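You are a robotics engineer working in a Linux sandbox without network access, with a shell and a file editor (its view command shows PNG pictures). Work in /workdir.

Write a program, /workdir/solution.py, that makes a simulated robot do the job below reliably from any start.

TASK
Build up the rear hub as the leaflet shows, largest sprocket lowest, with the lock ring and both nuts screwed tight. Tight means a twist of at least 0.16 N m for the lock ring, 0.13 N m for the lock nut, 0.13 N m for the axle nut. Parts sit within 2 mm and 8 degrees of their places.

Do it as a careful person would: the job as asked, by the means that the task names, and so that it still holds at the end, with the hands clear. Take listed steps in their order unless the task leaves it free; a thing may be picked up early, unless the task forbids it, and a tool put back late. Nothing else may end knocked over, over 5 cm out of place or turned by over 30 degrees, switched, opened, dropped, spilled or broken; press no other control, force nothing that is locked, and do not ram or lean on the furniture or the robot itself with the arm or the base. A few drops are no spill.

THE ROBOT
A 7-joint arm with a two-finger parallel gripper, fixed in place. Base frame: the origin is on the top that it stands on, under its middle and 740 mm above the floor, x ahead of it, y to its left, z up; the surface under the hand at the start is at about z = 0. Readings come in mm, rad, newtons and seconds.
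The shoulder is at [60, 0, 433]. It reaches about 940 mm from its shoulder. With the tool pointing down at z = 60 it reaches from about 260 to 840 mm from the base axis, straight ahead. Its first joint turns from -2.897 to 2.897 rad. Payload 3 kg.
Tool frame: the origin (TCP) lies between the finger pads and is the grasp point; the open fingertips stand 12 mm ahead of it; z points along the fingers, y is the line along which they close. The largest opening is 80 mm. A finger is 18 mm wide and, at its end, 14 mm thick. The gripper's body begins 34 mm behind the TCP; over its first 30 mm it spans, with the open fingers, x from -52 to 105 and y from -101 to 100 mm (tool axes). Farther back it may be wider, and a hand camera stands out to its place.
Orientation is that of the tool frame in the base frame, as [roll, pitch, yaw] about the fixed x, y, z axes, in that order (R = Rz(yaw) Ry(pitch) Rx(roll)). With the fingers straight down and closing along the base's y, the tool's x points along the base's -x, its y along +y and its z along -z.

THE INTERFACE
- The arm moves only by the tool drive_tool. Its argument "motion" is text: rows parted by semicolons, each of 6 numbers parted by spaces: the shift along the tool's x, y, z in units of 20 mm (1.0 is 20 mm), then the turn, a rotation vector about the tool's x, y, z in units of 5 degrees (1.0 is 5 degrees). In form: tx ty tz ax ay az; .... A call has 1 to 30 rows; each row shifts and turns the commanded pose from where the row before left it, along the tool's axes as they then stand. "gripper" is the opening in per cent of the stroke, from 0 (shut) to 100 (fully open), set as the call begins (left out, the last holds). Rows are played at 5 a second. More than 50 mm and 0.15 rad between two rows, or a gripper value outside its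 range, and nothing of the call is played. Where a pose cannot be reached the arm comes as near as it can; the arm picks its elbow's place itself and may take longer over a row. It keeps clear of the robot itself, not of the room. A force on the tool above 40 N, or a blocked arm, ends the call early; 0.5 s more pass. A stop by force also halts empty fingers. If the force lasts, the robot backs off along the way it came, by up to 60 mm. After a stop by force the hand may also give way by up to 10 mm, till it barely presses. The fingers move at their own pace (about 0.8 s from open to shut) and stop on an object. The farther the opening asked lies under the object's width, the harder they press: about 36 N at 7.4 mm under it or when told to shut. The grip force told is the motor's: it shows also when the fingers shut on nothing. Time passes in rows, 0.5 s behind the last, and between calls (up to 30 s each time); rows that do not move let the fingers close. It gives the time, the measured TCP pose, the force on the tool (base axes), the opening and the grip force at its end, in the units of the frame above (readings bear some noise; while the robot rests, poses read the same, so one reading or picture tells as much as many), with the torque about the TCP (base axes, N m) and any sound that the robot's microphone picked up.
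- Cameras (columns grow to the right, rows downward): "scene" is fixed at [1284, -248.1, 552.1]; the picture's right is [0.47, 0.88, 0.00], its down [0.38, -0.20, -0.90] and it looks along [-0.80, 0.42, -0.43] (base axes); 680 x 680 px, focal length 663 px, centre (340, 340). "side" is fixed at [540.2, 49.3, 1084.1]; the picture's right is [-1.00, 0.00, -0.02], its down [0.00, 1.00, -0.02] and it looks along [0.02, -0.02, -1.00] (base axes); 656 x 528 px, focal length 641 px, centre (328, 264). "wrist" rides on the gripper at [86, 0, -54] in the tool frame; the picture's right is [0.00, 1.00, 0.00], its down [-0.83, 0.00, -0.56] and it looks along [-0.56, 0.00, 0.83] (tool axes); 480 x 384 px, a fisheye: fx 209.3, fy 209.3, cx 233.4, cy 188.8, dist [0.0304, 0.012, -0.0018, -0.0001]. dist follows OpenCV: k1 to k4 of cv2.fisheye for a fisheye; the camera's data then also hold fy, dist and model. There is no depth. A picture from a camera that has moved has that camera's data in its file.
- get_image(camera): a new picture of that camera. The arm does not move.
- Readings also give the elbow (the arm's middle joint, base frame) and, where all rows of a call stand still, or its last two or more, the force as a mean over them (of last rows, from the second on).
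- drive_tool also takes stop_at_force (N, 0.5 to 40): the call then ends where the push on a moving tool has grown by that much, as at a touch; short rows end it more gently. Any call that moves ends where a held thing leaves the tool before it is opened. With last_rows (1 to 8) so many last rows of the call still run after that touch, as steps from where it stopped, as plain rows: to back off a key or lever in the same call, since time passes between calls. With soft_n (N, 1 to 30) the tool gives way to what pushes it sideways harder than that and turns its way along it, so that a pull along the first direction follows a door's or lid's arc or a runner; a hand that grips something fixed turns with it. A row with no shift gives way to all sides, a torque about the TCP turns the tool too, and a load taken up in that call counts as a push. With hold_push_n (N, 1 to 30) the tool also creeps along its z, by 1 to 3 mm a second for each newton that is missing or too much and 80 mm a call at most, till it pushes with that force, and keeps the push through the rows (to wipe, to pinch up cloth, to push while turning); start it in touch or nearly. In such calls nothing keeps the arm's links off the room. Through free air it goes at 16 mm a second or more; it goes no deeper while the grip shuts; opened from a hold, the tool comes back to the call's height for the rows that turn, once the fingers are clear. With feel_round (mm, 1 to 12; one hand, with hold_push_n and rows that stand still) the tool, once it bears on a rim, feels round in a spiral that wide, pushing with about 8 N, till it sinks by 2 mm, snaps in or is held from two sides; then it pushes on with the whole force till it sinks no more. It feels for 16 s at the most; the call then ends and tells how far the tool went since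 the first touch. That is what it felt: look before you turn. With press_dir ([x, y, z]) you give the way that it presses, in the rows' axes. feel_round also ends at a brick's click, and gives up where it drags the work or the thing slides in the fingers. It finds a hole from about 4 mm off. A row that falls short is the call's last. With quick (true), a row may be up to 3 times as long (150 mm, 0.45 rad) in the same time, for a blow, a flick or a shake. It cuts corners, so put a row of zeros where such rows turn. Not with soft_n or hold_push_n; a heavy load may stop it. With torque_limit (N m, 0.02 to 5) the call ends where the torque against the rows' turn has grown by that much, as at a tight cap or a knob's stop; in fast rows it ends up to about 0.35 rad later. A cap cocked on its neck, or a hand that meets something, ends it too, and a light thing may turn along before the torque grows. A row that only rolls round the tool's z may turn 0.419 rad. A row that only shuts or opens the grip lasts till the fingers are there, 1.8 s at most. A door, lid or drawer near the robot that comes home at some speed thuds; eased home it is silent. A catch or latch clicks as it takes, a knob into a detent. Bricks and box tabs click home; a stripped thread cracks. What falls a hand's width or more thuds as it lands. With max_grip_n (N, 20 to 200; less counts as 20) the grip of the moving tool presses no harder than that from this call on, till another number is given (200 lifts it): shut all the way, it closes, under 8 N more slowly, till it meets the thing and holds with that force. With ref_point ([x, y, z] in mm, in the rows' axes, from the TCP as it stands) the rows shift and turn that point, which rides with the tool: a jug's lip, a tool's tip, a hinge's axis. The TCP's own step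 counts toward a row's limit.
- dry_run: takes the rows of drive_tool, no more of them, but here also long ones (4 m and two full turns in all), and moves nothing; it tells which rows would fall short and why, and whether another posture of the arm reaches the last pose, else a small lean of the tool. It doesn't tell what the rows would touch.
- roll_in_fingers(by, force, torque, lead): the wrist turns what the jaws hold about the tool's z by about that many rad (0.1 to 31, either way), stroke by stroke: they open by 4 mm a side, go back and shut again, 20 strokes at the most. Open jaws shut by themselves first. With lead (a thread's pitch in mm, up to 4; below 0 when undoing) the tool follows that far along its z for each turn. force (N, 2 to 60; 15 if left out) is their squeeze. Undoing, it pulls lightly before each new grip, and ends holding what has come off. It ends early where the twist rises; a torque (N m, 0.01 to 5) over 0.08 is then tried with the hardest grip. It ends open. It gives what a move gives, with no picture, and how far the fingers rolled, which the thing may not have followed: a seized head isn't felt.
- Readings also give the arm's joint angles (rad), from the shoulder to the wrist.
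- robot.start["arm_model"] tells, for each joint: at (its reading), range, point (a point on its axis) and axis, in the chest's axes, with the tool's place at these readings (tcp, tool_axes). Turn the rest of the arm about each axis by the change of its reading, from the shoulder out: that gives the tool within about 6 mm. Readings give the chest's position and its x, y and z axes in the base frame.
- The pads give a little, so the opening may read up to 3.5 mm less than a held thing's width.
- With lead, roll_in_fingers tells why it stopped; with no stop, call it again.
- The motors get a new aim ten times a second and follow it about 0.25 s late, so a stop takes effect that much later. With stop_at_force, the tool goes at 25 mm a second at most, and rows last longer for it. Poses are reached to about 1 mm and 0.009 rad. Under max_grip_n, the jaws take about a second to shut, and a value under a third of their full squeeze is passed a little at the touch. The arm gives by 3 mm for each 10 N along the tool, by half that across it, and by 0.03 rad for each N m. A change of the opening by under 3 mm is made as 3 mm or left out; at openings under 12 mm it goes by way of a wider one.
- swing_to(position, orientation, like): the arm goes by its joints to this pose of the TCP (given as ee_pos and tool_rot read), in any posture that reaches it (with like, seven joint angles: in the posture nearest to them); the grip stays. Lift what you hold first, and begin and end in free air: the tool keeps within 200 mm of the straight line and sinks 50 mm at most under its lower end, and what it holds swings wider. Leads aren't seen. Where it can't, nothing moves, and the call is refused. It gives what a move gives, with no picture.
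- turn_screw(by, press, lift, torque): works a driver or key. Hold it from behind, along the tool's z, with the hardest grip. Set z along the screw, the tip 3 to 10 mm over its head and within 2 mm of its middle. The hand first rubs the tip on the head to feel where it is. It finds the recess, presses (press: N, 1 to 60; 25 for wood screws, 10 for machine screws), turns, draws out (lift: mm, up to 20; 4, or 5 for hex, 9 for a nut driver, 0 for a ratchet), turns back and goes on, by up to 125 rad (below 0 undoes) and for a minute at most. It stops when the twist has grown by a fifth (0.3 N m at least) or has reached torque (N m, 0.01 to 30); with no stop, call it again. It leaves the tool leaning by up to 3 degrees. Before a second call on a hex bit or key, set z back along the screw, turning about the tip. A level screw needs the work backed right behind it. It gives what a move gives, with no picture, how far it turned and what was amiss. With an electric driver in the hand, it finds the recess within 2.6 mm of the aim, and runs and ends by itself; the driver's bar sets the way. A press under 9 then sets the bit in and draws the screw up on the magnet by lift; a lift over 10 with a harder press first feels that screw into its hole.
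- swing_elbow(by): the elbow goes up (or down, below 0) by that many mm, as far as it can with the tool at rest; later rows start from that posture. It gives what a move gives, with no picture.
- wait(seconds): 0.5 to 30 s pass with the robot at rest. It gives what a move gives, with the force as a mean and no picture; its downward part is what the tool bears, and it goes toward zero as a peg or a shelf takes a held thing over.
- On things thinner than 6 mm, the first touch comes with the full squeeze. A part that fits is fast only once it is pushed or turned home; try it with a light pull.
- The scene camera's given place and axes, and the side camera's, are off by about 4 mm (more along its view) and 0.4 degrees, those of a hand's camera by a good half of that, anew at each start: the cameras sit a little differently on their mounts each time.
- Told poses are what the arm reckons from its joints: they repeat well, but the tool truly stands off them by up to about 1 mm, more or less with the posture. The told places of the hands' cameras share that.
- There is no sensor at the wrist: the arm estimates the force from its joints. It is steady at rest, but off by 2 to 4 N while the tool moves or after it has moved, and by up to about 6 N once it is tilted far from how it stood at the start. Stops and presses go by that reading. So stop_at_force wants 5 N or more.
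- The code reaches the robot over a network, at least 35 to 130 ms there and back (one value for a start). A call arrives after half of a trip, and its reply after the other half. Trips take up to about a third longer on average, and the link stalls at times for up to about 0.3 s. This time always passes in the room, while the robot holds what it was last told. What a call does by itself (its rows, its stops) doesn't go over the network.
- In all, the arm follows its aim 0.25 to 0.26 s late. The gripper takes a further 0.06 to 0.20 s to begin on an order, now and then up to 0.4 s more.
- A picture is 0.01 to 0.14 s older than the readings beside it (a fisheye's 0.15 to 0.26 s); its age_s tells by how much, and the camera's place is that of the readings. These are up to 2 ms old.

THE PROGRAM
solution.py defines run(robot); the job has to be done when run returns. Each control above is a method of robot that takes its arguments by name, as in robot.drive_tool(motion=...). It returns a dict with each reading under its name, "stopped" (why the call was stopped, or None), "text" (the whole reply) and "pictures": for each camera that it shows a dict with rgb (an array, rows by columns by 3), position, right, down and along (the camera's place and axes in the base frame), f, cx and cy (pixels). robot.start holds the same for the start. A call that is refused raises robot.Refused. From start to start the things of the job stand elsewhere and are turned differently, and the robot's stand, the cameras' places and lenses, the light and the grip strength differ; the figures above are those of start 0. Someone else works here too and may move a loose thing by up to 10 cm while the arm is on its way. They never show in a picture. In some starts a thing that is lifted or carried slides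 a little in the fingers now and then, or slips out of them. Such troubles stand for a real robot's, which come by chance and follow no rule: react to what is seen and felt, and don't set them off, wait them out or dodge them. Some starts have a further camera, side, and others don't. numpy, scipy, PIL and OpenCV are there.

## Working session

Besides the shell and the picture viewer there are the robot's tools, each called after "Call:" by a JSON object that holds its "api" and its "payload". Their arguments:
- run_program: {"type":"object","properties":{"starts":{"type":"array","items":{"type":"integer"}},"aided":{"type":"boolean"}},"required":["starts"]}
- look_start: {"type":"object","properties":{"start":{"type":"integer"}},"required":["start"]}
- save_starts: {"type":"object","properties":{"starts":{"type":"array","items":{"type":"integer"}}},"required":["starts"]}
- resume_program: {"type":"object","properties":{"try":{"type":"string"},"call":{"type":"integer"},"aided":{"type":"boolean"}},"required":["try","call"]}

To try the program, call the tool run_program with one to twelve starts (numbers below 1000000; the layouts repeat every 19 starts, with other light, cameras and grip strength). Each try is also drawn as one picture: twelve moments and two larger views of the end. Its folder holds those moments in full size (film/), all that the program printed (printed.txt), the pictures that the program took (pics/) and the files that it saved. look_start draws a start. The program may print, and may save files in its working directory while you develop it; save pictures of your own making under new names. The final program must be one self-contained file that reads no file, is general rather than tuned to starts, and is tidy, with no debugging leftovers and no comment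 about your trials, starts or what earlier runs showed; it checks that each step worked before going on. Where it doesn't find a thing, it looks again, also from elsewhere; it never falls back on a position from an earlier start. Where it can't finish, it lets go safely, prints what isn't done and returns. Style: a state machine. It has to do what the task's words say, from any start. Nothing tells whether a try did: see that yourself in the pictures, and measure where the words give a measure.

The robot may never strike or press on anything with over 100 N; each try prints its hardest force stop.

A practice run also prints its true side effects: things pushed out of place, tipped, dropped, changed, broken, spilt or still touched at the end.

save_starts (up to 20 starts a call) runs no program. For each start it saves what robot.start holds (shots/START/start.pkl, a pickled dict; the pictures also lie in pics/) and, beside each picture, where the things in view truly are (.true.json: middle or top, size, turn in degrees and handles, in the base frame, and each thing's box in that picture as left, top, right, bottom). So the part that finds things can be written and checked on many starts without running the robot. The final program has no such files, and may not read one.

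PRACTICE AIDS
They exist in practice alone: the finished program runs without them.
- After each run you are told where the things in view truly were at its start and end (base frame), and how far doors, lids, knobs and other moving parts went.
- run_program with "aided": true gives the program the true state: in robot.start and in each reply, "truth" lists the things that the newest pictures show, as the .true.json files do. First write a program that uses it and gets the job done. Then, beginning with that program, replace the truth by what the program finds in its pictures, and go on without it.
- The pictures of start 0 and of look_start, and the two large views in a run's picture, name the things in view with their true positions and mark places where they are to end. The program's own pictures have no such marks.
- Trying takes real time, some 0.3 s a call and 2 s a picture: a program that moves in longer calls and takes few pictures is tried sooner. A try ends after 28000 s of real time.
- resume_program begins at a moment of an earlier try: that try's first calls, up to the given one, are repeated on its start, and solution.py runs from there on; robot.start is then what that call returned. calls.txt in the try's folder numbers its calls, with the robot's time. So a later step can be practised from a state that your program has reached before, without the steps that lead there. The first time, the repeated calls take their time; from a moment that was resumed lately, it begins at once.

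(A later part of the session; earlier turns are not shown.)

```bash
cd /workdir && sed -n 1,430p src/60_job.py
```

```text
# ---------------------------------------------------------------- the job

BENCH = np.array([(-220, 40), (-220, -140), (-50, -150), (110, -150), (280, -140), (310, 50), (140, 50)])
STAGES = ((-20, -140), (50, -140), (120, -140), (130, -80), (190, -70), (250, -80), (255, -145))
SETBACKS_PER_PART = 6
SCANS_PER_PART = 3
DARK_NUT = 0.46


class Job:
    """A state machine: each state is a method that returns the next state."""

    def __init__(self, robot):
        self.arm = Arm(robot)
        self.room = self.arm.room
        self.parts, self.hub_shape = kit(), hub_shape()
        self.board = self.hub = None
        self.leaflet = leaflet_pose((0, -30, 0, 0))
        self.stack, self.spots, self.scans, self.misses = [], [], 0, 0
        self.part = self.held = None
        self.setbacks, self.presses, self.trouble = 0, 0, None

    def run(self):
        state = self.survey
        while state is not None:
            try:
                state = state()
            except (Trouble, self.arm.robot.Refused) as trouble:
                note('TROUBLE', trouble)
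                self.trouble, self.setbacks = trouble, self.setbacks + 1
                state = self.recover if self.setbacks <= SETBACKS_PER_PART else self.finish

    # ------------------------------------------------------------ what is where

    def furnish(self):
        things = self.room.things
        things['board'] = [solid.placed(self.board) for solid in furniture(self.parts)]
        things['leaflet'] = [box((-217, 0, -150), (217, 314, 4)).placed(self.board @ self.leaflet)]
        things['hub'] = [solid.placed(self.hub) for solid in self.hub_shape.solids]
        for part in self.parts:
            if part in self.stack:
                part.pose = self.hub @ pose((0, 0, part.seat), turn(EZ, part.phase))
            things[part.name] = [] if part.pose is None else [solid.placed(part.pose) for solid in part.solids]

    def blockers(self, picture, *skip):
        solids = self.room.solids(('table', 'column') + skip)
        if self.held is not None and self.part.name not in skip:
            solids += [solid.placed(picture.tool @ self.held) for solid in self.part.solids]
        return solids

    def measure_hub(self, pictures):
        """The hub stands loose on the board: find where it is now."""
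        hub, fits = shifted(self.hub, -self.hub[2, 3] * EZ), []
        sights = [Sight(picture, self.hub_shape, lambda x: hub @ pose(x[:3], turn(EZ, x[3])),
                        self.blockers(picture, 'hub', 'board')) for picture in pictures]
        for spread in ((1.2, 1.2, 0.4, 0.5), (5, 5, 0.4, 4)):
            fits.append(Fit(sights, spread))
            note('hub', fits[-1])
            if fits[-1].score > 0.42:
                break
        fit = fits[-1] if fits[-1].score > 1.15 * fits[0].score else fits[0]
        if fit.score < 0.22:
            raise Trouble('the hub is not where it was')
        self.hub = sights[0].place(fit.x)
        self.furnish()

    def measure_part(self, pictures, spread, least=0.25):
        part, start = self.part, self.part.pose
        fit = Fit([Sight(picture, part.shape, lambda x: start @ nudge(x), self.blockers(picture, part.name))
                   for picture in pictures], spread)
        note(part.name, fit)
        if fit.score < least:
            raise Trouble('the %s is not where it was' % part.name)
        part.pose = start @ nudge(fit.x)
        self.furnish()

    # ------------------------------------------------------------ states: getting to know the bench

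    def set_board(self, board):
        self.board = self.hub = board
        for part in self.parts:
            part.pose = None if part.home is None else board @ part.home
        self.furnish()

    def survey(self):
        arm = self.arm
        found = [find_board(Picture(data), self.parts) for data in arm.robot.start['pictures'].values()]
        score, board = max(found, key=lambda result: result[0])
        self.set_board(board)
        over = [[pose(board[:3, 3] + 310 * EZ, turn(EZ, yaw) @ DOWN)] for yaw in range(0, 360, 30)]
        arm.go(arm.choose([(0.2 * gap(poses[0], arm.T)[1], poses) for poses in over])[1])
        picture = arm.look()
        score, board = find_board(picture, self.parts)
        self.set_board(board)
        fit = Fit(self.board_sights(picture, lambda x: board @ pose(x[:3], turn(EZ, x[3]))), (7, 7, 0.01, 2), search=5000)
        note('board', fit)
        self.set_board(fit.sights[0].place(fit.x))
        return self.calibrate

    def board_sights(self, picture, place):
        sights = [Sight(picture, self.hub_shape, place)]
        for part in self.parts:
            if part.kind == 'spacer':
                sights.append(Sight(picture, part.shape, lambda x, part=part: place(x) @ part.home, self.room.things['hub']))
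        return sights

    def calibrate(self):
        """Find how the wrist camera truly sits, from pictures of the hub as the hand rolls above it."""
        arm, board = self.arm, self.board
        sweeps = [[pose(board[:3, 3] + (TIP + 28) * EZ, turn(EZ, yaw + way * i) @ DOWN) for i in range(4)]
                  for yaw in range(0, 360, 20) for way in (-80, 80)]
        poses = arm.choose([(0.1 * gap(poses[0], arm.T)[1], poses) for poses in sweeps])[1]
        arm.go(poses)
        pictures = [arm.look()]
        for T in poses[1:]:
            arm.move(T, spin=0.41, rest=1)
            pictures.append(arm.look())

        def seen_from(C):
            return lambda x: C @ inverse(nudge(x[4:])) @ inverse(C) @ board @ pose(x[:3], turn(EZ, x[3]))

        sights = [sight for picture in pictures for sight in self.board_sights(picture, seen_from(picture.T))]
        fit = Fit(sights, (2.5, 2.5, 0.2, 0.7, 1.8, 1.8, 1.8, 0.25, 0.25, 0.25), search=8000)
        note('calibration', fit)
        arm.mount = arm.mount @ nudge(fit.x[4:])
        self.set_board(board @ pose(fit.x[:3], turn(EZ, fit.x[3])))
        for picture in pictures:
            picture.T = picture.tool @ arm.mount
        self.measure_leaflet(pictures)
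        return self.next_part

    def measure_leaflet(self, pictures):
        """Where the leaflet can't be made out, the arm keeps well away from it."""
        sights = [Sight(picture, leaflet_shape(), lambda x: self.board @ leaflet_pose(x), self.room.things['hub']) for picture in pictures]
        fit = max((Fit(sights, (8, 6, 1.5, 0.7), (0, y, yaw, 0), most=200) for y in (-20, -7, 7, 20) for yaw in (-6, -2, 2, 6)),
                  key=lambda fit: fit.score)
        note('leaflet', fit)
        if fit.score > 0.62:
            self.leaflet = leaflet_pose(fit.x)
            self.furnish()

    def next_part(self):
        if self.parts[-1] in self.stack:
            return self.finish
        self.part = [part for part in self.parts if part not in self.stack and not part.skip][0]
        self.setbacks = self.presses = self.scans = self.misses = 0
        return self.fetch

    def fetch(self):
        part = self.part
        if part.pose is None:
            return self.search
        if part.kind in ('ring', 'nut'):
            return self.take_upright
        return {'plate': self.pinch_plate, 'cog': self.take_cog, 'spacer': self.take_spacer}[part.kind]

    # ------------------------------------------------------------ states: finding a loose part

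    def scan(self):
        """Look down on the bench and note where small things lie."""
        pictures, blockers = [], []
        self.scans += 1
        if self.scans > SCANS_PER_PART:
            raise Trouble('the %s is nowhere to be seen' % self.part.name)
        for x, y in BENCH + RNG.uniform(-45, 45, (len(BENCH), 2)) * (self.scans > 1):
            eyes = apply(self.board, [(x, y, 200), (x, y - 40, 240), (0.7 * x, y - 40, 290)])
            try:
                picture = self.arm.view(apply(self.board, (x, y, 0)), eyes)
            except Trouble:
                continue
            pictures.append(picture)
            blockers.append(self.room.things['board'][1:] + self.room.solids(('table', 'board'))
                            + [solid.placed(picture.tool) for solid in hand_solids(picture.opening)])
        self.spots = find_spots(pictures, blockers, self.board, {'gold': 20, 'black': 14, 'grey': 9})
        self.misses = 0
        note('spots', [(round(float(s), 2), look, *apply(inverse(self.board), p)[:2].astype(int).tolist()) for s, look, p in self.spots[:12]])
        return self.search

    def close_ups(self, point):
        """Pictures of a point on the bench from two sides."""
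        arm, options = self.arm, []
        balls, solids = arm.balls(), self.room.solids(('table', self.part.name))
        outward = np.cross(EZ, point - arm.kin.shoulder)
        for height, lean in itertools.product((48, 80, 130), (0, 18, 35)):
            hovers = np.array([pose(point, turn(outward, -lean) @ turn(EZ, yaw) @ DOWN) @ pose((0, 0, -height))
                               for yaw in range(0, 360, 20)])
            free = self.room.hand_clearance(hovers, balls) > 8
            blind = [hidden(point + circle(6, 4, 6), (T @ arm.mount)[:3, 3], solids).mean() for T in hovers]
            for first, span in itertools.product(range(0, 18, 2), (-6, 6, -4, 4, -2, 2)):
                way = (first + np.arange(0, span + np.sign(span), np.sign(span))) % 18
                if free[way].all() and arm.kin.stretch(hovers[first]) < 0.99:
                    cost = height / 100 + lean / 50 + (6 - abs(span)) / 8 + blind[way[0]] + blind[way[-1]]
                    options.append((cost + 0.1 * gap(hovers[first], arm.T)[1], list(hovers[way[[0, -1]]])))
        return self.look_twice(arm.choose(options, 2.3)[1])

    def look_twice(self, poses):
        self.arm.go(poses)
        first = self.arm.look()
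        self.arm.move(poses[1], spin=0.41, rest=1)
        return [first, self.arm.look()]

    def resting(self, part, point, R):
        """The pose in which the part, turned so, rests on the board or the table at this point."""
        edges = apply(inverse(self.board), point * (1, 1, 0) + part.shape.sharp[:, 0] @ R.T)
        return pose((*point[:2], (ground(edges) - edges[:, 2]).max() - 0.3), R)

    def is_borne(self, part, T):
        """Whether the part could lie so: on the ground, and propped up if it is aslant."""
        edges = apply(T, part.shape.sharp[:, 0])
        apart = self.room.distance(edges, (part.name,))
        touching = edges[apart < 2.0, 2]
        aslant = 0.25 < abs(T[2, 2]) < 0.975
        return apart.min() > -3 and len(touching) > 0 and (not aslant or np.ptp(touching) > 4)

    def recognise(self, part, point, pictures):
        """(score, pose) of the part, if it were the thing at this point."""
        blockers = [self.blockers(picture, part.name) for picture in pictures]

        def fit_from(T, spread, **options):
            sights = [Sight(picture, part.shape, lambda x: T @ nudge(x), solids) for picture, solids in zip(pictures, blockers)]
            fit = Fit(sights, spread, most=250, **options)
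            found = T @ nudge(fit.x)
            return fit.score * min(1, fit.support / 70) * (1 if self.is_borne(part, found) else 0.75), found, fit

        def best(results, count=1):
            return sorted(results, key=lambda result: -result[0])[:count]

        spins, spin = ([turn(EZ, a) for a in (0, 20, 40)], 8) if part.kind == 'nut' else ([np.eye(3)], 0.01)
        leans = [turn(self.board[:3, :3] @ heading(a), tilt) for a in range(0, 360, 45) for tilt in (20, 45, 90)]
        if part.below != part.above:
            leans += [turn(EX, 180)]
        others = best((fit_from(self.resting(part, point, R @ S), (3, 3, 2.5, 8, 8, 1.5 * spin), search=500, rounds=1)
                       for R in leans for S in spins[::2]), 4)
        other, = best(fit_from(T, (1, 1, 1, 4, 4, spin), search=500) for _, T, _ in others)
        flat, = best(fit_from(self.resting(part, p, S), (3, 3, 0.7, 0.01, 0.01, spin)) for S in spins for p in (point, other[1][:3, 3]))
        note(part.name, 'flat', flat[0], flat[2], apply(inverse(self.board), flat[1][:3, 3]))
        note('   other', other[0], other[2], apply(inverse(self.board), other[1][:3, 3]), 'tilt', angle_between(other[1][:3, 2], EZ))
        if other[0] < flat[0] + 0.03:
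            return flat[0], self.resting(part, flat[1][:3, 3], flat[1][:3, :3])
        return other[0], other[1] @ pose(R=turn(EX, 180 * (other[1][2, 2] < 0 and part.below == part.above)))

    def enter_nut(self, score, T, pictures):
        """The darker of the loose nuts is the lock nut; only a nut that lies flat shows its shade well."""
        shade = side_shade(pictures, T)
        note('shade', shade)
        shade = shade if T[2, 2] > 0.99 else np.clip(shade, DARK_NUT - 0.02, DARK_NUT + 0.02)
        nuts = [part for part in self.parts if part.kind == 'nut' and part not in self.stack]
        seen = [(score, shade, T)] + [(nut.trust, nut.shade, nut.pose) for nut in nuts if nut.pose is not None and gap(nut.pose, T)[0] > 8]
        seen = sorted(sorted(seen, key=lambda nut: -nut[0])[:len(nuts)], key=lambda nut: nut[1])
        seen.insert(len(seen) if len(seen) == len(nuts) or shade < DARK_NUT else 0, (0.0, 0.0, None))
        for nut, found in zip(nuts, seen):
            nut.trust, nut.shade, nut.pose = found

    def identify(self, point, candidates):
        """Look closely at a spot; tells whether one of the candidates lies there."""
        pictures = self.close_ups(point)
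        score, T, part = max(((*self.recognise(part, point, pictures), part) for part in candidates), key=lambda result: result[0])
        if score < 0.42:
            return False
        note('FOUND', part.name, score)
        if part.kind == 'nut':
            self.enter_nut(score, T, pictures)
        elif part.pose is None or score > part.trust:
            part.trust, part.pose = score, T
        self.furnish()
        return True

    def is_known(self, point):
        """Whether a part whose place is known lies at this point of the bench."""
        return any(solid.distance(np.array([[*point[:2], part.pose[2, 3]]]))[0] < 7
                   for part in self.parts for solid in self.room.things[part.name])

    def search(self):
        """Find the loose parts: each clear spot of the last scan is looked at closely."""
        loose = [part for part in self.parts if part not in self.stack and (part.home is None or part is self.part)]
        self.spots = [spot for spot in self.spots if not self.is_known(spot[2])]
        more = any(part.pose is None for part in loose) and self.spots and self.spots[0][0] > 0.5
        if self.part.pose is not None and not more:
            return self.fetch
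        if not self.spots or self.misses >= 3 + self.scans:
            return self.scan
        point = self.spots[0][2]
        self.spots = [spot for spot in self.spots if np.linalg.norm(spot[2] - point) > 12]
        try:
            self.misses += not self.identify(point, [part for part in loose if part.name != 'lock nut'])
        except Trouble:
            self.misses += 1
        return self.search

    # ------------------------------------------------------------ states: picking up

    def holding(self):
        """Whether the fingers stand as far apart as the part is wide."""
        part = self.part
        width = 2 * part.below if part.kind == 'plate' else 2 * part.radius
        return max(0.6, width - (9 if part.soft else 3.5)) < self.arm.opening < width + 3

    def close_on(self, T, lift, run_up=5 * EZ):
        """Go down round the part, shut the fingers and lift it."""
        arm, part = self.arm, self.part
        arm.settle(T, 0.35, run_up)
        arm.grip(2 * part.radius - 2.8 if part.soft else 0, 3)
        note('gripped', arm.opening, arm.reply['finger_force'], (inverse(arm.T) @ part.pose)[:3, 3])
        if not self.holding():
            raise Trouble('the fingers have missed the %s' % part.name)
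        held = inverse(arm.T) @ part.pose
        self.held = pose(held[:3, 3] * (1, 0, 1), held[:3, :3])
        part.pose = None
        self.furnish()
        arm.load = load_balls(part, self.held)
        arm.move(*[shifted(arm.aim, share * lift * EZ) for share in (0.1, 0.3, 1)], step=30)

    def pinch_plate(self):
        arm, part = self.arm, self.part
        options = []
        for flip, off in itertools.product((1, -1), (0, -15, 15, -25, 25)):
            grip = face_grip(part, bearing(part.pose[2, :2]) + off, flip)
            T, across = part.pose @ grip, part.pose[:3, 2]
            poses = [shifted(T, 32 * EZ + side * 65 * across) for side in (-1, 1)] + [shifted(T, 32 * EZ), T, shifted(T, 110 * EZ)]
            if self.room.hand_clearance(poses, hand_balls(18), (part.name,)).min() > 3:
                options.append((abs(off) / 50, poses, grip))
        _, poses, grip = arm.choose(options)
        arm.go(poses)
        pictures = [arm.look()]
        arm.move(poses[1], rest=1, opening=18)
        pictures.append(arm.look())
        self.measure_part(pictures, (1.5, 1.5, 1, 1, 0.3, 2))
        T = part.pose @ grip
        arm.move(shifted(T, 32 * EZ))
        self.close_on(T, 110)
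        flip = np.sign(self.held[1, 2])
        self.held = pose(self.held[:3, 3], axes(flip * EY, self.held[:3, 0]))
        arm.level = True
        return self.thread_plate

    def rim_reach(self, most):
        """How far the fingertips may stand under the part while it is let onto the splines."""
        floor = max(other.seat + other.above for other in self.stack if other.kind != 'spacer')
        return float(np.clip(157 - floor, 4.2, most))

    def take_across(self, grips, width):
        """Grip the part across its diameter with the best of the (cost, grip)s."""
        arm, part = self.arm, self.part
        opening = min(80, width + 14)
        rise = 12 + (part.radius if abs(part.pose[2, 2]) < 0.5 else 2)
        options = []
        for cost, grip in grips:
            T = part.pose @ grip
            way = [shifted(T, height * EZ) for height in np.linspace(0, rise, 4)]
            clear = self.room.hand_clearance(way, hand_balls(opening), (part.name,)).min()
            if clear > 1.5:
                options.append((cost + 0.1 * max(0, 6 - clear), [way[-1], T], grip))
        _, poses, grip = arm.choose(options)
        if arm.opening < opening - 3:
            arm.grip(opening)
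        arm.go(poses)
        arm.grip(opening)
        self.measure_part([arm.look()], (1.5, 1.5, 0.7, 1, 1, 2))
        self.close_on(part.pose @ grip, rise)

    def take_cog(self):
        part = self.part
        up, pitch = bearing(part.pose[2, :2]), 360.0 / part.teeth
        arounds = [a for a in np.arange(part.teeth) * pitch + 90 + pitch / 2 if abs((a - up + 180) % 360 - 180) < 25]
        reach = self.rim_reach(12)
        self.take_across([(abs(lean + 2 * reach - 78) / 60 + abs((a - up + 180) % 360 - 180) / 60, rim_grip(a, lean, reach))
                          for a in arounds for lean in range(50, 76, 5)], 2 * part.radius)
        return self.thread_ring

    def take_spacer(self):
        self.take_across([(abs(lean - 50) / 60 + abs(off) / 200, rim_grip(side + off, lean, self.rim_reach(9)))
                          for side in (90, 270) for off in (0, 15, -15, 30, -30, 45, -45) for lean in (42, 46, 50, 55)], 41)
        return self.thread_ring

    def small_opening(self):
        return 2 * self.part.radius + (10 if self.part.kind == 'nut' else 8)

    def plan_small(self, grips, opening):
        """The way to a small part for the best of the (cost, grip)s, that grip and the opening; None if none will do."""
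        arm, part = self.arm, self.part
        balls, grips = hand_balls(opening), sorted(grips, key=lambda option: option[0])
        for first in range(0, min(len(grips), 150), 30):
            options = []
            for cost, grip in grips[first:first + 30]:
                T = part.pose @ grip
                hover = T @ pose((0, 0, -40))
                clear = self.room.hand_clearance([between(T, hover, s) for s in (0.1, 0.3, 0.55, 1)], balls, (part.name,)).min()
                for roll, back in ((100, 0), (-100, 0), (50, 0), (-50, 0), (50, 50), (-50, 50), (0, 50)) if clear > 1 else ():
                    aside = hover @ pose((0, 0, -back), turn(EZ, roll))
                    if self.room.hand_clearance([between(hover, aside, s) for s in (0.35, 0.7, 1)], balls).min() > min(6, clear):
                        extra = 0.2 * max(0, 3 - clear) + 30 / (abs(roll) + 40) + back / 200 + 0.1 * gap(aside, arm.T)[1]
                        options.append((cost + extra, [aside, hover, T, shifted(T, 60 * EZ)], grip, opening))
            try:
                return arm.choose(sorted(options, key=lambda option: option[0])[:60])[1:]
            except Trouble:
                continue
        return None

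    def take_small(self, poses, grip, opening):
        """Look at a small part from two sides and take it."""
        arm, part = self.arm, self.part
        arm.grip(opening)
        tilt = 0.01 if part.pose[2, 2] > 0.995 else 3
        self.measure_part(self.look_twice(poses), (1.5, 1.5, 0.7 + tilt / 3, tilt, tilt, 5 if part.kind == 'nut' else 0.01))
        T = part.pose @ grip
        arm.move(T @ pose((0, 0, -25)))
        self.close_on(T, 60, -7 * T[:3, 2])

    def take_upright(self):
        part, opening = self.part, self.small_opening()
        grips = [(0, grip) for grip in upright_grips(part) if self.arm.kin.stretch(part.pose @ grip) < 0.985
                 and self.room.hand_clearance(part.pose @ grip, hand_balls(opening), (part.name,))[0] > 0.5]
        plan = self.plan_small(grips, opening) if part.pose[2, 2] > 0.995 else None
        if plan is None:
            return self.take_slanted
        self.take_small(*plan)
        return self.carry

    def rate_slanted(self, opening, offset):
        """(cost, grip)s for the small part as it lies, each as deep as there is room, the hand offset along its jaws."""
        part, grips = self.part, []
        shut = hand_balls(2 * part.radius)
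        balls = np.vstack([hand_balls(opening), shut[np.abs(shut[:, 2] - 4) < 8]])
        for shallow in slanted_grips(part):
            deeper = np.array([shallow @ pose((0, 0, reach)) for reach in np.arange(-1, 7.1, 0.5)])
            stretch = self.arm.kin.stretch(part.pose @ deeper[6])
            if stretch > 0.995 or pad_overlap(part, deeper[-1]) < 1.5:
                continue
```

```bash
cd /workdir && sed -n 430,846p src/60_job.py
```

```text
                continue
            clear = self.room.hand_clearance(part.pose @ deeper @ pose((0, offset, 0)), balls, (part.name,))
            options = [(4 * max(0, 1 - pad_overlap(part, grip) / 5) + abs(inverse(grip)[0, 3]) / 12 + off_flats(part, grip) / 2
                        + 20 * max(0, stretch - 0.96) + standing_pose(part, grip, shut)[0], grip @ pose((0, offset, 0)))
                       for grip in deeper[np.cumprod(clear > 0.8).astype(bool)][::-4] if pad_overlap(part, grip) > 1.5]
            grips += [min(options, key=lambda option: option[0])] if options else []
        return grips

    def take_slanted(self):
        """Take a small part that lies tilted, on its side or far out, to stand it on the board.
        Where there is no room for the hand over it, the wide open jaws gather it in from one side."""
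        part, opening = self.part, self.small_opening()
        plan = self.plan_small(self.rate_slanted(opening, 0), opening)
        if plan is None:
            plan = self.plan_small([grip for side in (-1, 1) for grip in self.rate_slanted(80, side * (36.5 - part.radius))], 80)
        if plan is None:
            raise Trouble('the %s lies out of reach' % part.name)
        self.take_small(*plan)
        return self.stand_up

    def stand_up(self):
        """Set the held part down on its base at a free place of the board."""
        arm, part = self.arm, self.part
        _, tool = standing_pose(part, inverse(self.held), arm.balls()[:-len(arm.load)])
        options = []
        for (x, y), yaw in itertools.product(STAGES, range(0, 360, 30)):
            T = self.board @ pose((x, y, BOARD_TOP), turn(EZ, yaw)) @ tool
            room = self.room.distance(apply(self.board, (x, y, 16)), ('table', 'board'))
            if room > 35 and self.room.hand_clearance(shifted(T, 5 * EZ), hand_balls(self.small_opening()))[0] > 5:
                options.append((0.1 * gap(T, arm.T)[1] + max(0, 60 - room) / 30, [shifted(T, 40 * EZ), T]))
        above, T = arm.choose(options)[1]
        arm.go([above, T])
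        arm.move(shifted(T, 4 * EZ), rest=1)
        stopped = arm.push(4.5, 5, 1)
        note('set down', stopped, arm.T[:3, 3] - T[:3, 3])
        point = (arm.T @ self.held)[:3, 3]
        arm.grip(self.small_opening() + 4)
        self.let_go()
        arm.move(shifted(arm.aim, 35 * EZ))
        self.presses += 1
        if not self.identify(point, [part]) or self.presses > 4:
            raise Trouble('the %s does not stand where it was put' % part.name)
        return self.fetch

    def carry(self):
        """Go on with what is in the hand."""
        kind = self.part.kind
        if kind in ('ring', 'nut'):
            return self.onto_axle if self.held[2, 2] < -0.995 else self.stand_up
        return self.thread_plate if kind == 'plate' else self.thread_ring

    def let_go(self):
        self.held, self.arm.load, self.arm.level = None, np.zeros((0, 4)), False

    # ------------------------------------------------------------ states: onto the axle

    def measure_small(self, picture):
        """Where a small part sits in the fingers; its size is left free, so that it tells nothing of the depth."""
        part, held = self.part, self.held

        def place(x):
            return pose(held[:3, 3] + x[:3], rotmat(np.radians(x[3:6])) @ held[:3, :3])

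        sight = Sight(picture, part.shape, lambda x: picture.tool @ place(x) @ np.diag([1 + x[6]] * 3 + [1]), self.blockers(picture, part.name))
        spin = 4 if part.kind == 'nut' else 0.01
        close, wide = (Fit([sight], (0.3 * size, 0.5, 0.7 * size, 1, 2 * size, spin, 0.03), search=3000) for size in (1, 4))
        note('held', close, place(close.x)[:3, 3])
        note('wide', wide, place(wide.x)[:3, 3])
        if wide.score > max(0.35, close.score + 0.08):
            self.held = place(wide.x * (1, 0, 1, 0, 1, 1, 0))
        elif close.score > 0.3:
            self.held = place(close.x * (1, 0, 1, 0, 0, 1, 0))

    def onto_axle(self):
        """Bring a small part over the axle's tip, and look at both."""
        arm, part = self.arm, self.part
        above, options = TIP + part.below + 5, []
        for phase, roll in itertools.product(range(0, 360, 30), (-90, 90)):
            poses = [self.tool_for(above, phase + roll), self.tool_for(above, phase), self.tool_for(part.seat, phase)]
            options.append((0.1 * gap(poses[0], arm.T)[1], poses, phase))
        _, poses, part.phase = arm.choose(options)
        pictures = self.look_twice(poses)
        self.measure_hub(pictures)
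        self.measure_small(pictures[-1])
        return self.slide_on

    def slide_on(self):
        """Push the part down the axle; where it lands on the tip, feel round for it."""
        arm, part = self.arm, self.part
        into_freehub = part.seat < COLLAR
        entry = (RIM if into_freehub else TIP) + part.below
        if into_freehub:
            arm.move(self.tool_for(TIP + part.below + 5, part.phase), self.tool_for(entry + 8, part.phase), step=20)
        arm.settle(self.tool_for(entry + 2.5, part.phase))
        stopped = arm.push(entry + 3.5 - part.seat)
        note('pushed', stopped, self.held_on_hub(), 'entry', entry, 'seat', part.seat, arm.reply['force'], arm.opening)
        if self.held_on_hub()[2] > entry + (1.5 if into_freehub else -4):
            arm.feel(3 + min(self.setbacks, 2))
            note('felt', self.held_on_hub(), arm.reply['stopped'][:60])
            if self.held_on_hub()[2] > entry + (1.5 if into_freehub else -3):
                raise Trouble('the %s does not go on' % part.name)
        part.pose = arm.T @ self.held
        arm.grip(self.small_opening())
        self.let_go()
        return self.screw_down if part.twist else self.check_on_axle

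    def over_axle(self, height):
        """The tool pointing down the axle with its fingertips at this height, rolled as it is now."""
        return pose(apply(self.hub, (0, 0, height + 12)), axes(-EZ, self.arm.aim[:3, 0]))

    def screw_down(self):
        """Run the ring or nut down its thread until the twist rises, and tighten it well past what is asked."""
        arm, part = self.arm, self.part
        height, reach = part.pose[2, 3] - self.hub[2, 3], min(part.below, part.above) - 1.5
        firm = 0
        for _ in range(9):
            arm.settle(self.over_axle(max(height, part.seat) - reach), 0.5, 2 * EZ)
            rolled, why = arm.roll(0.6, 40, part.twist + 0.14) if firm else arm.roll(15, 15, part.twist + 0.06)
            note('rolled', rolled, why, 'height', height, 'tcp', apply(inverse(self.hub), arm.T[:3, 3]))
            height -= rolled * THREAD_PITCH / (2 * np.pi)
            firm = firm + 1 if 'twist' in why else 0
            if firm == 2 or 'nothing' in why:
                break
        part.tight = firm == 2
        return self.check_on_axle

    def find_on_axle(self, picture):
        """(score, height) of a small part on the axle: on its seat unless it shows clearly higher up."""
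        part, found = self.part, []
        blockers = self.blockers(picture, part.name)
        for height, spin in itertools.product(np.arange(part.seat, TIP + part.below, 2.5), (0, 20, 40) if part.kind == 'nut' else (0,)):
            start = self.hub @ pose((0, 0, height), turn(EZ, spin))
            tilt = 0.5 if height == part.seat else 4
            fit = Fit([Sight(picture, part.shape, lambda x, T=start: T @ nudge(x), blockers)], (0.2, 0.2, 1, tilt, tilt, 8), search=400, rounds=2)
            found.append((fit.score + 0.06 * (height == part.seat), height + fit.x[2]))
        note('on axle', max(found), np.array([f[0] for f in found]))
        return max(found)

    def check_on_axle(self):
        arm, part = self.arm, self.part
        arm.grip(max(arm.opening, 45))
        arm.move(self.over_axle(TIP + 8), step=25, rest=1)
        picture = arm.look()
        part.pose = self.hub @ pose((0, 0, part.seat))
        self.furnish()
        self.measure_hub([picture])
        score, height = self.find_on_axle(picture)
        if score < 0.25:
            raise Trouble('the %s is not on the axle' % part.name)
        part.pose = self.hub @ pose((0, 0, height))
        if height < part.seat + 1.5 and (part.tight or not part.twist):
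            return self.count_in
        self.presses += 1
        if self.presses > 4:
            raise Trouble('the %s does not go home' % part.name)
        return self.screw_down if part.twist else self.press_down_axle

    def press_down_axle(self):
        """Push a part that has caught on the axle down, a fingertip on either side."""
        arm, part = self.arm, self.part
        arm.grip(13)
        arm.settle(self.over_axle(TIP + 3))
        arm.push(TIP + 4 - part.seat - part.above, 10)
        return self.check_on_axle

    def count_in(self):
        self.stack.append(self.part)
        self.furnish()
        return self.next_part

    # ------------------------------------------------------------ states: onto the freehub

    def tool_for(self, height, phase, x=0.0, y=0.0):
        """The tool pose that puts the held part on the hub's axis at this height."""
        return self.hub @ pose((x, y, height), turn(EZ, phase)) @ inverse(self.held)

    def lowest(self, phase, opening):
        """The least height to which the open hand can bring the part."""
        heights = np.arange(RIM + 2, max(self.part.seat, 140), -0.5)
        clear = self.room.hand_clearance([self.tool_for(h, phase) for h in heights], hand_balls(opening))
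        free = np.cumprod(clear > 0.6).astype(bool)
        return heights[free][-1] if free[0] else None

    def plan_threading(self, opening, before, after):
        """Choose from which side the hand brings the part; before and after are its offsets (tool frame)."""
        part, options = self.part, []
        for phase in np.arange(0, 360, SPLINE if part.teeth else 20):
            low = self.lowest(phase, opening)
            if low is not None:
                above, deep = self.tool_for(TIP + 12, phase), self.tool_for(low, phase)
                poses = [above @ pose(before), above, deep, deep @ pose(after), shifted(deep @ pose(after), 70 * EZ)]
                options.append((0.1 * max(0, low - 155) + 0.1 * gap(above, self.arm.T)[1], poses, phase))
        _, poses, part.phase = self.arm.choose(options)
        self.arm.go(poses)

    def held_on_hub(self):
        """Where the held part's origin is in the hub's frame."""
        return apply(inverse(self.hub), (self.arm.T @ self.held)[:3, 3])

    def work_onto_splines(self, low):
        """Push the held part down the freehub; where it catches, circle and twist it under a light load."""
        arm, part = self.arm, self.part
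        arm.settle(self.tool_for(RIM + 3, part.phase))
        slack = arm.aim @ inverse(arm.T)
        x = y = 0.0
        for size in (1.0, 1.4, 1.4, 1.9, 1.9, 2.5, 2.5, None):
            here = self.held_on_hub()
            stopped = arm.push(here[2] + 0.5 - low)
            here = self.held_on_hub()
            note('   ->', stopped, here, 'low', low, arm.reply['force'])
            if here[2] < low + 0.8 or here[2] < 154:
                return
            if size is None:
                break
            if here[2] < RIM - 1.8:
                x, y, size = here[0], here[1], 0.5
            spiral = [(*heading(40 * i)[:2] * size * min(1, i / 12), 0) for i in range(1, 20)]
            twists = [(0, 0, share * (1.5 + size)) for share in (0.5, 1, 0.5, 0, -0.5, -1, -0.5, 0)] if part.teeth else [(0, 0, 0)]
            arm.drive(*[slack @ self.tool_for(here[2] - 1.0, part.phase + spin, x + dx, y + dy)
                        for dx, dy, spin in spiral + twists], stop_at_force=12)
            note('   wiggle', self.held_on_hub(), arm.reply['force'], arm.opening)
        if here[2] > 156.5:
            raise Trouble('the %s does not go on' % part.name)

    def thread_plate(self):
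        arm, part = self.arm, self.part
        after = (0, 0, -26)
        self.plan_threading(1.8, (-47, 0, -37), after)
        pictures = [arm.look()]
        arm.move(self.tool_for(TIP + 12, part.phase), rest=1)
        pictures.append(arm.look())
        self.measure_hub(pictures)
        arm.move(self.tool_for(TIP + 12, part.phase), self.tool_for(RIM + 8, part.phase), step=25, rest=1)
        pictures.append(arm.look())
        self.measure_hub(pictures)
        self.work_onto_splines(max(self.lowest(part.phase, 1.8), 150))
        arm.grip(5.5)
        released = arm.aim
        arm.move(released @ pose(after), step=8)
        over = shifted(released @ pose((0, 0, -10)), 22 * EZ)
        arm.move(shifted(arm.aim, 22 * EZ), over, opening=1, rest=1)
        stopped = arm.drive(shifted(over, (self.hub[2, 3] + part.seat + 18 - over[2, 3]) * EZ), step=4, stop_at_force=8)
        note('tap', stopped, arm.T[2, 3] - part.seat)
        arm.move(shifted(released @ pose((0, 0, -20)), 45 * EZ), rest=1)
        return self.check_seat

    def measure_held(self, pictures):
        """Where the held part and the hub are, from the same pictures."""
        part, held = self.part, self.held
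        sights = [Sight(picture, part.shape, lambda x, T=picture.tool: T @ held @ nudge(x), self.blockers(picture, part.name))
                  for picture in pictures]
        fit = Fit(sights, (1.5, 1.5, 1, 3, 3, 3 if part.teeth else 0.1), search=4000)
        note('held', fit)
        if fit.score < (0.45 if part.teeth else 0.65):
            starts = [np.r_[0, 0, 0, held[1, :3] * tilt] for tilt in range(-40, 41, 10)]
            wider = [Fit(sights, (2.5, 2.5, 2, 4, 4, 8 if part.teeth else 0.1), x, search=3000) for x in starts]
            fit = max([fit] + wider, key=lambda fit: fit.score)
            note('wider', fit)
        if fit.score < 0.3:
            raise Trouble('the %s is not in the hand' % part.name)
        self.held = held @ nudge(fit.x)

    def thread_ring(self):
        arm, part = self.arm, self.part
        opening = min(80, 2 * part.radius + 8)
        back = self.held[:3, :3] @ unit(inverse(self.held)[:3, :3] @ -EZ * (1, 1, 0))
        after = 30 * self.held[:3, 2] + 75 * back
        self.plan_threading(opening, 55 * back, 0 * after)
        pictures = [arm.look()]
        arm.move(self.tool_for(TIP + 12, part.phase), rest=1)
        pictures.append(arm.look())
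        self.measure_held(pictures)
        self.measure_hub(pictures)
        arm.move(self.tool_for(TIP + 12, part.phase), self.tool_for(RIM + 8, part.phase), step=25, rest=1)
        pictures.append(arm.look())
        self.measure_held(pictures[-1:])
        self.measure_hub(pictures)
        self.work_onto_splines(min(self.lowest(part.phase, opening) or RIM, RIM - 0.5))
        arm.grip(opening)
        arm.move(shifted(arm.aim, 25 * EZ), arm.aim @ pose(after), rest=1)
        return self.check_seat

    def find_on_freehub(self, pictures):
        """The part's pose in the hub's frame, on its seat or caught higher up; None if it is not there."""
        part, fits = self.part, []
        blockers = [self.blockers(picture, part.name) for picture in pictures]
        for height in np.arange(part.seat, RIM + 4, 3.0):
            start = self.hub @ pose((0, 0, height), turn(EZ, part.phase))
            tilt = 1.0 if height == part.seat else 5.0
            sights = [Sight(picture, part.shape, lambda x, T=start: T @ nudge(x), solids) for picture, solids in zip(pictures, blockers)]
            fits.append(Fit(sights, (0.4, 0.4, 1.2, tilt, tilt, 1.5), search=600, rounds=2, most=400))
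        best = max(fits, key=lambda fit: fit.score)
        note('seat', best, np.array([fit.score for fit in fits]))
        if best.score < (0.55 if part.kind == 'spacer' else 0.28):
            return None
        return inverse(self.hub) @ best.sights[0].place(best.x)

    def check_seat(self):
        arm, part = self.arm, self.part
        self.let_go()
        picture = arm.look()
        part.pose = self.hub @ pose((0, 0, part.seat))
        self.furnish()
        self.measure_hub([picture])
        found = self.find_on_freehub([picture])
        if found is None:
            raise Trouble('the %s is not on the hub' % part.name)
        part.pose = self.hub @ found
        self.furnish()
        return self.press_down if found[2, 3] > part.seat + (1.6 if part.seat < 155 else 1.0) else self.count_in

    def press_down(self):
        """Push a part that has caught on the splines down, one finger on its high side."""
        arm, part = self.arm, self.part
        self.presses += 1
        if self.presses > 8:
            raise Trouble('the %s does not go home' % part.name)
        found, opening = inverse(self.hub) @ part.pose, 36.5
        options = []
        for around, lean in itertools.product(range(0, 360, 15), (45, 55)):
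            R = rim_grip(around, lean, 5)[:3, :3]
            tips = pose(-R @ (-9, 0, 12), R)
            above, deep = (self.hub @ shifted(tips, height * EZ) for height in (RIM + 14, part.seat + part.above))
            if self.room.hand_clearance([above, shifted(deep, 3 * EZ)], hand_balls(opening), (part.name,)).min() > 0.5:
                options.append((abs(unit(found[:2, 2]) @ heading(around)[:2]), [above, deep], None))
        _, (above, deep), _ = arm.choose(options)
        arm.grip(opening)
        arm.go([above, deep])
        stopped = arm.drive(deep, step=3, stop_at_force=14)
        note('press', stopped, arm.T[2, 3] - deep[2, 3])
        arm.move(shifted(arm.aim, 1.5 * EZ))
        arm.grip(50)
        arm.move(above, rest=1)
        return self.check_seat

    # ------------------------------------------------------------ states: when a step has failed

    def recover(self):
        """Get the hand into the open, and go on from where the part really is."""
        arm, part = self.arm, self.part
        if part is None:
            return self.survey
        arm.grip(None)
        if self.held is not None and self.holding():
            if np.hypot(*self.held_on_hub()[:2]) < 15:
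                arm.move(shifted(arm.aim, max(0, TIP + part.below + 10 - self.held_on_hub()[2]) * EZ), step=10)
            return self.carry
        if self.held is not None:
            part.pose = arm.T @ self.held
        self.let_go()
        arm.grip(max(arm.opening, min(80, 18 if part.kind == 'plate' else 2 * part.radius + 12)))
        if np.linalg.norm((arm.T - self.hub)[:2, 3]) > 70:
            arm.move(shifted(arm.aim, max(0, 120 - arm.aim[2, 3]) * EZ), step=20)
        return self.locate

    def look_at_hub(self):
        """A picture of the hub's top from aslant above."""
        top = apply(self.hub, (0, 0, RIM))
        near = bearing(self.arm.T[:3, 3] + 80 * self.arm.T[:3, 0] - top)
        return self.arm.view(top, [top + 85 * heading(near + a) + 150 * EZ for a in (0, 60, -60, 120, -120, 180)])

    def locate(self):
        """The part is not in the hand: look on the hub, where it last was, and in its holder, before searching the bench."""
        arm, part = self.arm, self.part
        last, part.pose = part.pose, None
        self.furnish()
        if last is not None and np.linalg.norm((last - self.hub)[:2, 3]) < 70:
            picture = self.look_at_hub()
            self.measure_hub([picture])
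            if part.kind in ('ring', 'nut'):
                score, height = self.find_on_axle(picture)
                if score > 0.4:
                    part.pose = self.hub @ pose((0, 0, height))
                    arm.grip(self.small_opening() + 10)
                    arm.go([self.over_axle(TIP + 8), self.over_axle(RIM)])
                    return self.check_on_axle
            elif self.find_on_freehub([picture]) is not None:
                return self.check_seat
        if part.home is not None:
            home = self.board @ part.home
            sides = [home[:3, 2] * side for side in (1, -1)] if part.teeth or part.kind == 'plate' else [self.board[:3, 1] * side for side in (1, -1)]
            part.pose = home
            self.furnish()
            try:
                self.measure_part([arm.view(home[:3, 3], [home[:3, 3] + 90 * side + height * EZ for height in (140, 200) for side in sides])],
                                  (4, 4, 3, 3, 3, 10), 0.45)
                return self.fetch
            except Trouble:
                part.pose = None
                self.furnish()
        if part.kind not in ('ring', 'nut'):
            return self.finish
        if last is not None:
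            self.spots.insert(0, (1.0, part.look, self.resting(part, last[:3, 3], np.eye(3))[:3, 3]))
        return self.search

    def finish(self):
        arm = self.arm
        for name in ('wrist', 'scene'):
            arm.look(name)
        try:
            arm.move(shifted(arm.aim, 90 * EZ))
            if len(self.stack) < len(self.parts):
                arm.view(apply(self.board, (-100, -60, 0)), apply(self.board, [(-100, -100, 380)]))
        except Trouble:
            pass
        arm.look('scene')
        missing = [part.name for part in self.parts if part not in self.stack and not part.skip]
        print('Not done (%s): %s' % (self.trouble, ', '.join(missing[:2])) if missing else 'The hub is built up.')


def note(*things):
    pass


def run(robot):
    Job(robot).run()
```

```bash
cd /workdir && cat dev/build.sh dev/ed.py dev/d.py dev/x6.py dev/t31.py dev/t42.py; ls runs; ls runs/020_start64 | head -30; ls shots
```

```text
#!/bin/bash
cd /workdir
python - "$@" <<'P'
import glob,re,sys
s=''.join(open(f).read() for f in sorted(glob.glob('src/*.py')))
states=sorted(set(re.findall(r'(?:return|:|else|state =) self\.(\w+)(?=[,}\s]|$)',s[s.index('class Job'):]))&set(re.findall(r'def (\w+)\(self\):',s[s.index('class Job'):])))
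s+='\nSTATES_TO_LOG=%r\n'%states+open('dev/log.py').read()+''.join(open(f).read() for f in sys.argv[1:])
open('solution.py','w').write(s); print(states)
P
def sub(f,a,b):
    f='/workdir/'+f; s=open(f).read(); assert a in s,(f,a); open(f,'w').write(s.replace(a,b,1))
def cut(f,a,b,new):
    f='/workdir/'+f; s=open(f).read(); i=s.index(a); k=s.index(b,i); open(f,'w').write(s[:i]+new+s[k:])
import sys,os,glob,pickle,cv2,numpy as np
sys.path.insert(0,'/workdir/dev')
from mont import mont
np.set_printoptions(precision=2,suppress=True,linewidth=200)
for f in sorted(glob.glob('/workdir/src/*.py')): exec(compile(open(f).read(),f,'exec'))
def snap(run,name):
    d=pickle.load(open(f'/workdir/runs/{run}/snap_{name}.pkl','rb'))
    if 'position' in d:
        p=Picture(d); p.tool=d.get('T'); p.opening=d.get('opening'); p.truth=d.get('truth'); return p
    p=Picture.__new__(Picture); p.__dict__.update(d); return p
def rect(pic,T,w,h,res):
    u=(np.arange(int(w*res))+.5)/res-w/2; v=h/2-(np.arange(int(h*res))+.5)/res
    P=apply(T,np.stack(np.broadcast_arrays(u[None,:],v[:,None],0.),-1))
    uv=pic.project(P).astype(np.float32)
    return cv2.remap(pic.rgb,uv[...,0],uv[...,1],cv2.INTER_CUBIC)
def gam(x,g=.6): return (255*(x/255.)**g).astype(np.uint8)
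def grid(im,w,h,res,st=10,o=(0,0)):
    im=im.copy()
    for y in np.arange(np.ceil((o[1]-h/2)/st)*st,o[1]+h/2,st):
        r=int((h/2-(y-o[1]))*res); im[r:r+1,::4]=(0,255,255); cv2.putText(im,'%g'%y,(0,r),0,.4,(255,255,0))
    for x in np.arange(np.ceil((o[0]-w/2)/st)*st,o[0]+w/2,st):
        c=int((x-o[0]+w/2)*res); im[::4,c:c+1]=(0,255,255); cv2.putText(im,'%g'%x,(c,10),0,.4,(255,255,0))
    return im
def zoom(pic,P,half,k,pts=None,g=1):
    c=pic.project(P); M=np.array([[k,0,k*half-k*c[0]],[0,k,k*half-k*c[1]]],float)
    im=gam(cv2.warpAffine(pic.rgb,M,(int(2*half*k),)*2,flags=cv2.INTER_CUBIC),g)
    if pts is not None and len(pts):
        for u in np.round((pic.project(pts)-c+half)*k).astype(int).reshape(-1,2):
            if 0<=u[0]<im.shape[1] and 0<=u[1]<im.shape[0]: im[u[1],u[0]]=(0,255,0)
    return im
def show(ims,cols=4,scale=1,labels=None): mont(ims,'/workdir/v/m.png',cols,scale,labels)
if os.path.exists('/workdir/v/m.png'): os.remove('/workdir/v/m.png')
def overlay(fit,half=None,size=400,g=.7,which=None):
    out=[]
    for s in fit.sights if which is None else [fit.sights[i] for i in which]:
        pts,pix,n,o=s.samples(fit.x,1500)
        if not len(pix): out.append(np.zeros((size,size,3),np.uint8)); continue
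        c=(pix.min(0)+pix.max(0))/2; h=half or (pix.max(0)-pix.min(0)).max()/2+6; k=size/2/h
        im=gam(cv2.warpAffine(s.picture.rgb,np.array([[k,0,k*h-k*c[0]],[0,k,k*h-k*c[1]]],float),(size,size),flags=cv2.INTER_CUBIC),g)
        off,st=s.picture.edges_across(pix,n,3); near=(st*np.exp(-.5*(off/.7)**2)).max(1)
        for u,w in zip(np.round((pix-c+h)*k).astype(int),near):
            if 0<=u[0]<size and 0<=u[1]<size: im[u[1],u[0]]=(0,255,0) if w>.35 else (255,0,255)
        out.append(im)
    return out
def step6(x): return pose(x[:3],rotmat(np.radians(x[3:6])))
def scale(r,z=1,y=None): return np.diag([r,r if y is None else y,z,1.])
def rectangle(x,y): return [(-x,-y),(x,-y),(x,y),(-x,y)]
def pics14():
    x=pickle.load(open('/workdir/v/cal14.pkl','rb')); out={}
    for run in ('010_start14','004_start14'):
        for f in sorted(glob.glob(f'/workdir/runs/{run}/snap_*.pkl')):
            n=os.path.basename(f)[5:-4]; p=snap(run,n)
            if p.dist is None: continue
            p.T=p.T@step6(x[:6]); p.opening=p.opening or 80; out[n]=p
    return out,pose((520+x[6],75+x[7],0))
def fitview(run,nums,which=-1,half=None,size=400,g=.7,centre=None):
    """overlay of logged fits (same picture) """
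    sets=[pickle.load(open(f'/workdir/runs/{run}/fit_{n:04d}.pkl','rb'))[which] for n in nums]
    pic=snap(run,sets[0][0]); pix=np.vstack([s[1][0] for s in sets]); n=np.vstack([s[1][1] for s in sets])
    p0=sets[0][1][0]
    c=(p0.min(0)+p0.max(0))/2 if centre is None else np.array(centre,float); h=half or (p0.max(0)-p0.min(0)).max()/2+6; k=size/2/h
    im=gam(cv2.warpAffine(pic.rgb,np.array([[k,0,k*h-k*c[0]],[0,k,k*h-k*c[1]]],float),(size,size),flags=cv2.INTER_CUBIC),g)
    off,st=pic.edges_across(pix,n,3); near=(st*np.exp(-.5*(off/.7)**2)).max(1)
    for u,w in zip(np.round((pix-c+h)*k).astype(int),near):
        if 0<=u[0]<size and 0<=u[1]<size: cv2.circle(im,tuple(map(int,u)),size//500,(0,255,0) if w>.35 else (255,0,255),-1)
    return im
def _x(j):
    a=j.arm; f=a.robot.swing_to
    class R:
        def __getattr__(s,n): return getattr(rob,n)
        def swing_to(s,**k):
            q0=a.q.copy(); d=f(**k); a._note(d); like=np.array(k['like'])
            F=a.kin.frames(np.linspace(q0,a.q,25))[:,7]
            note('swing like',like,'got-like',a.q-like,'op',a.opening,'tcp',a.T[:3,3],'clear hand',j.room.hand_clearance(F,hand_balls(a.opening)).min(),'load',j.room.hand_clearance(F,a.load).min())
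            a.look(); return d
    rob=a.robot; a.robot=R()
    part=j.part; opening=min(80,2*part.radius+8)
    back=j.held[:3,:3]@unit(inverse(j.held)[:3,:3]@-EZ*(1,1,0))
    a.look()
    j.plan_threading(opening,55*back,0*back); a.look()
run=_experiment(_x,'/workdir/runs/020_start72/state_0255.pkl')
exec(open('/workdir/dev/t14.py').read().split("if __name__")[0])
import re
def at_state(r,call):
    s=pickle.load(open(f'/workdir/runs/{r}/state_{call:04d}.pkl','rb'))
    class R: start=cam.start(int(r.split('start')[1])%19)
    j=Job(R); by={p.name:p for p in j.parts}; a=j.arm
    j.set_board(s['board']); j.hub=s['hub']; j.held=s['held']; j.part=by.get(s['part']); j.stack=[by[n] for n in s['stack']]
    for n,(T,ph) in s['parts'].items(): by[n].pose=T; by[n].phase=ph
    a.mount=s['mount']; a.aim=a.T=s['aim']; a.load=s['load']; a.level=s['level']; a.q=s.get('q',a.q); j.furnish(); return j
def pics_before(r,call,k=2):
    out=[]
    for l in open(f'/workdir/runs/{r}/log.txt'):
        m=re.search(r' c(\d+) +pic (\d+) wrist',l)
        if m and int(m.group(1))<=call: out.append(int(m.group(2)))
    return [snap(r,n) for n in out[-k:]]
if __name__=='__main__':
    ims=[]
    for r,c in (('018_start38',380),('018_start44',172),('018_start53',138),('018_start50',138)):
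        j=at_state(r,c); P=j.part.pose
        if P is None: continue
        print(r,j.part.name,P[:3,3],apply(inverse(j.board),P[:3,3]),'axis',P[:3,2],'dist',np.linalg.norm(P[:3,3]-j.arm.kin.shoulder),j.arm.kin.shoulder)
        ims+=[zoom(p,P[:3,3],60,2.5,None,.6) for p in pics_before(r,c)]
    show(ims,4)
exec(open('/workdir/dev/t31.py').read().split("if __name__=='__main__':\n    ims")[0])
run=sys.argv[1]
for d in sorted(glob.glob(f'/workdir/runs/{run}_*')):
    r=os.path.basename(d); L=open(d+'/log.txt').read().split('\n'); g=None; seen=set(); out=[]
    for i,l in enumerate(L):
        m=re.search(r'gripped ([\d.]+) ([\d.]+)',l)
        if m: g=m.groups()
        m=re.search(r' c(\d+) == thread_ring (\d\d) tooth',l)
        if m and m.group(2) not in seen:
            seen.add(m.group(2)); s=pickle.load(open(d+'/state_%04d.pkl'%int(m.group(1)),'rb')); G=inverse(s['held'])
            dy='?'
            for l2 in L[i:i+6]:
                k=re.search(r'z 2\d\d yaw (\S+) \(guess (\S+)\)',l2)
                if k: dy='%d'%round((float(k.group(1))-float(k.group(2))+180)%360-180); break
            out.append('%s op%s F%s lean%.0f ar%.0f d%s'%(m.group(2),g[0][:4],g[1][:2],angle_between(G[:3,2],-EZ),bearing(-G[:3,2]),dy))
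    print(r[9:],' | '.join(out))
003_start0
004_start14
005_start15
006_start14
007_start1
008_start0
008_start10
008_start4
008_start6
009_start0
009_start10
009_start4
009_start6
010_start14
011_start0
011_start10
011_start17
011_start4
012_start0
012_start10
012_start17
012_start4
012_start6
013_start1
013_start11
013_start14
013_start17
013_start4
013_start6
014_start0
015_start20
015_start21
015_start22
015_start24
015_start26
015_start27
015_start28
015_start31
015_start32
015_start34
015_start35
015_start37
016_start21
016_start24
016_start32
016_start37
017_start20
017_start24
017_start37
018_start38
018_start40
018_start41
018_start43
018_start44
018_start45
018_start47
018_start48
018_start50
018_start53
018_start54
018_start56
019_start50
020_start57
020_start58
020_start61
020_start63
020_start64
020_start65
020_start68
020_start70
020_start71
020_start72
020_start74
020_start75
021_start72
calls.txt
film
film.png
fit_0001.pkl
fit_0002.pkl
fit_0003.pkl
fit_0004.pkl
fit_0005.pkl
log.txt
pics
printed.txt
snap_1.pkl
snap_10.pkl
snap_11.pkl
snap_12.pkl
snap_2.pkl
snap_3.pkl
snap_4.pkl
snap_5.pkl
snap_6.pkl
snap_7.pkl
snap_8.pkl
snap_9.pkl
solution.py
state_0000.pkl
state_0002.pkl
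state_0011.pkl
state_0023.pkl
state_0026.pkl
state_0028.pkl
0
1
10
1000
1001
1002
1003
11
12
13
14
15
16
17
18
19
2
20
21
22
23
24
25
26
27
28
3
38
4
5
50001
50002
57
6
7
777777
8
9
999999
```

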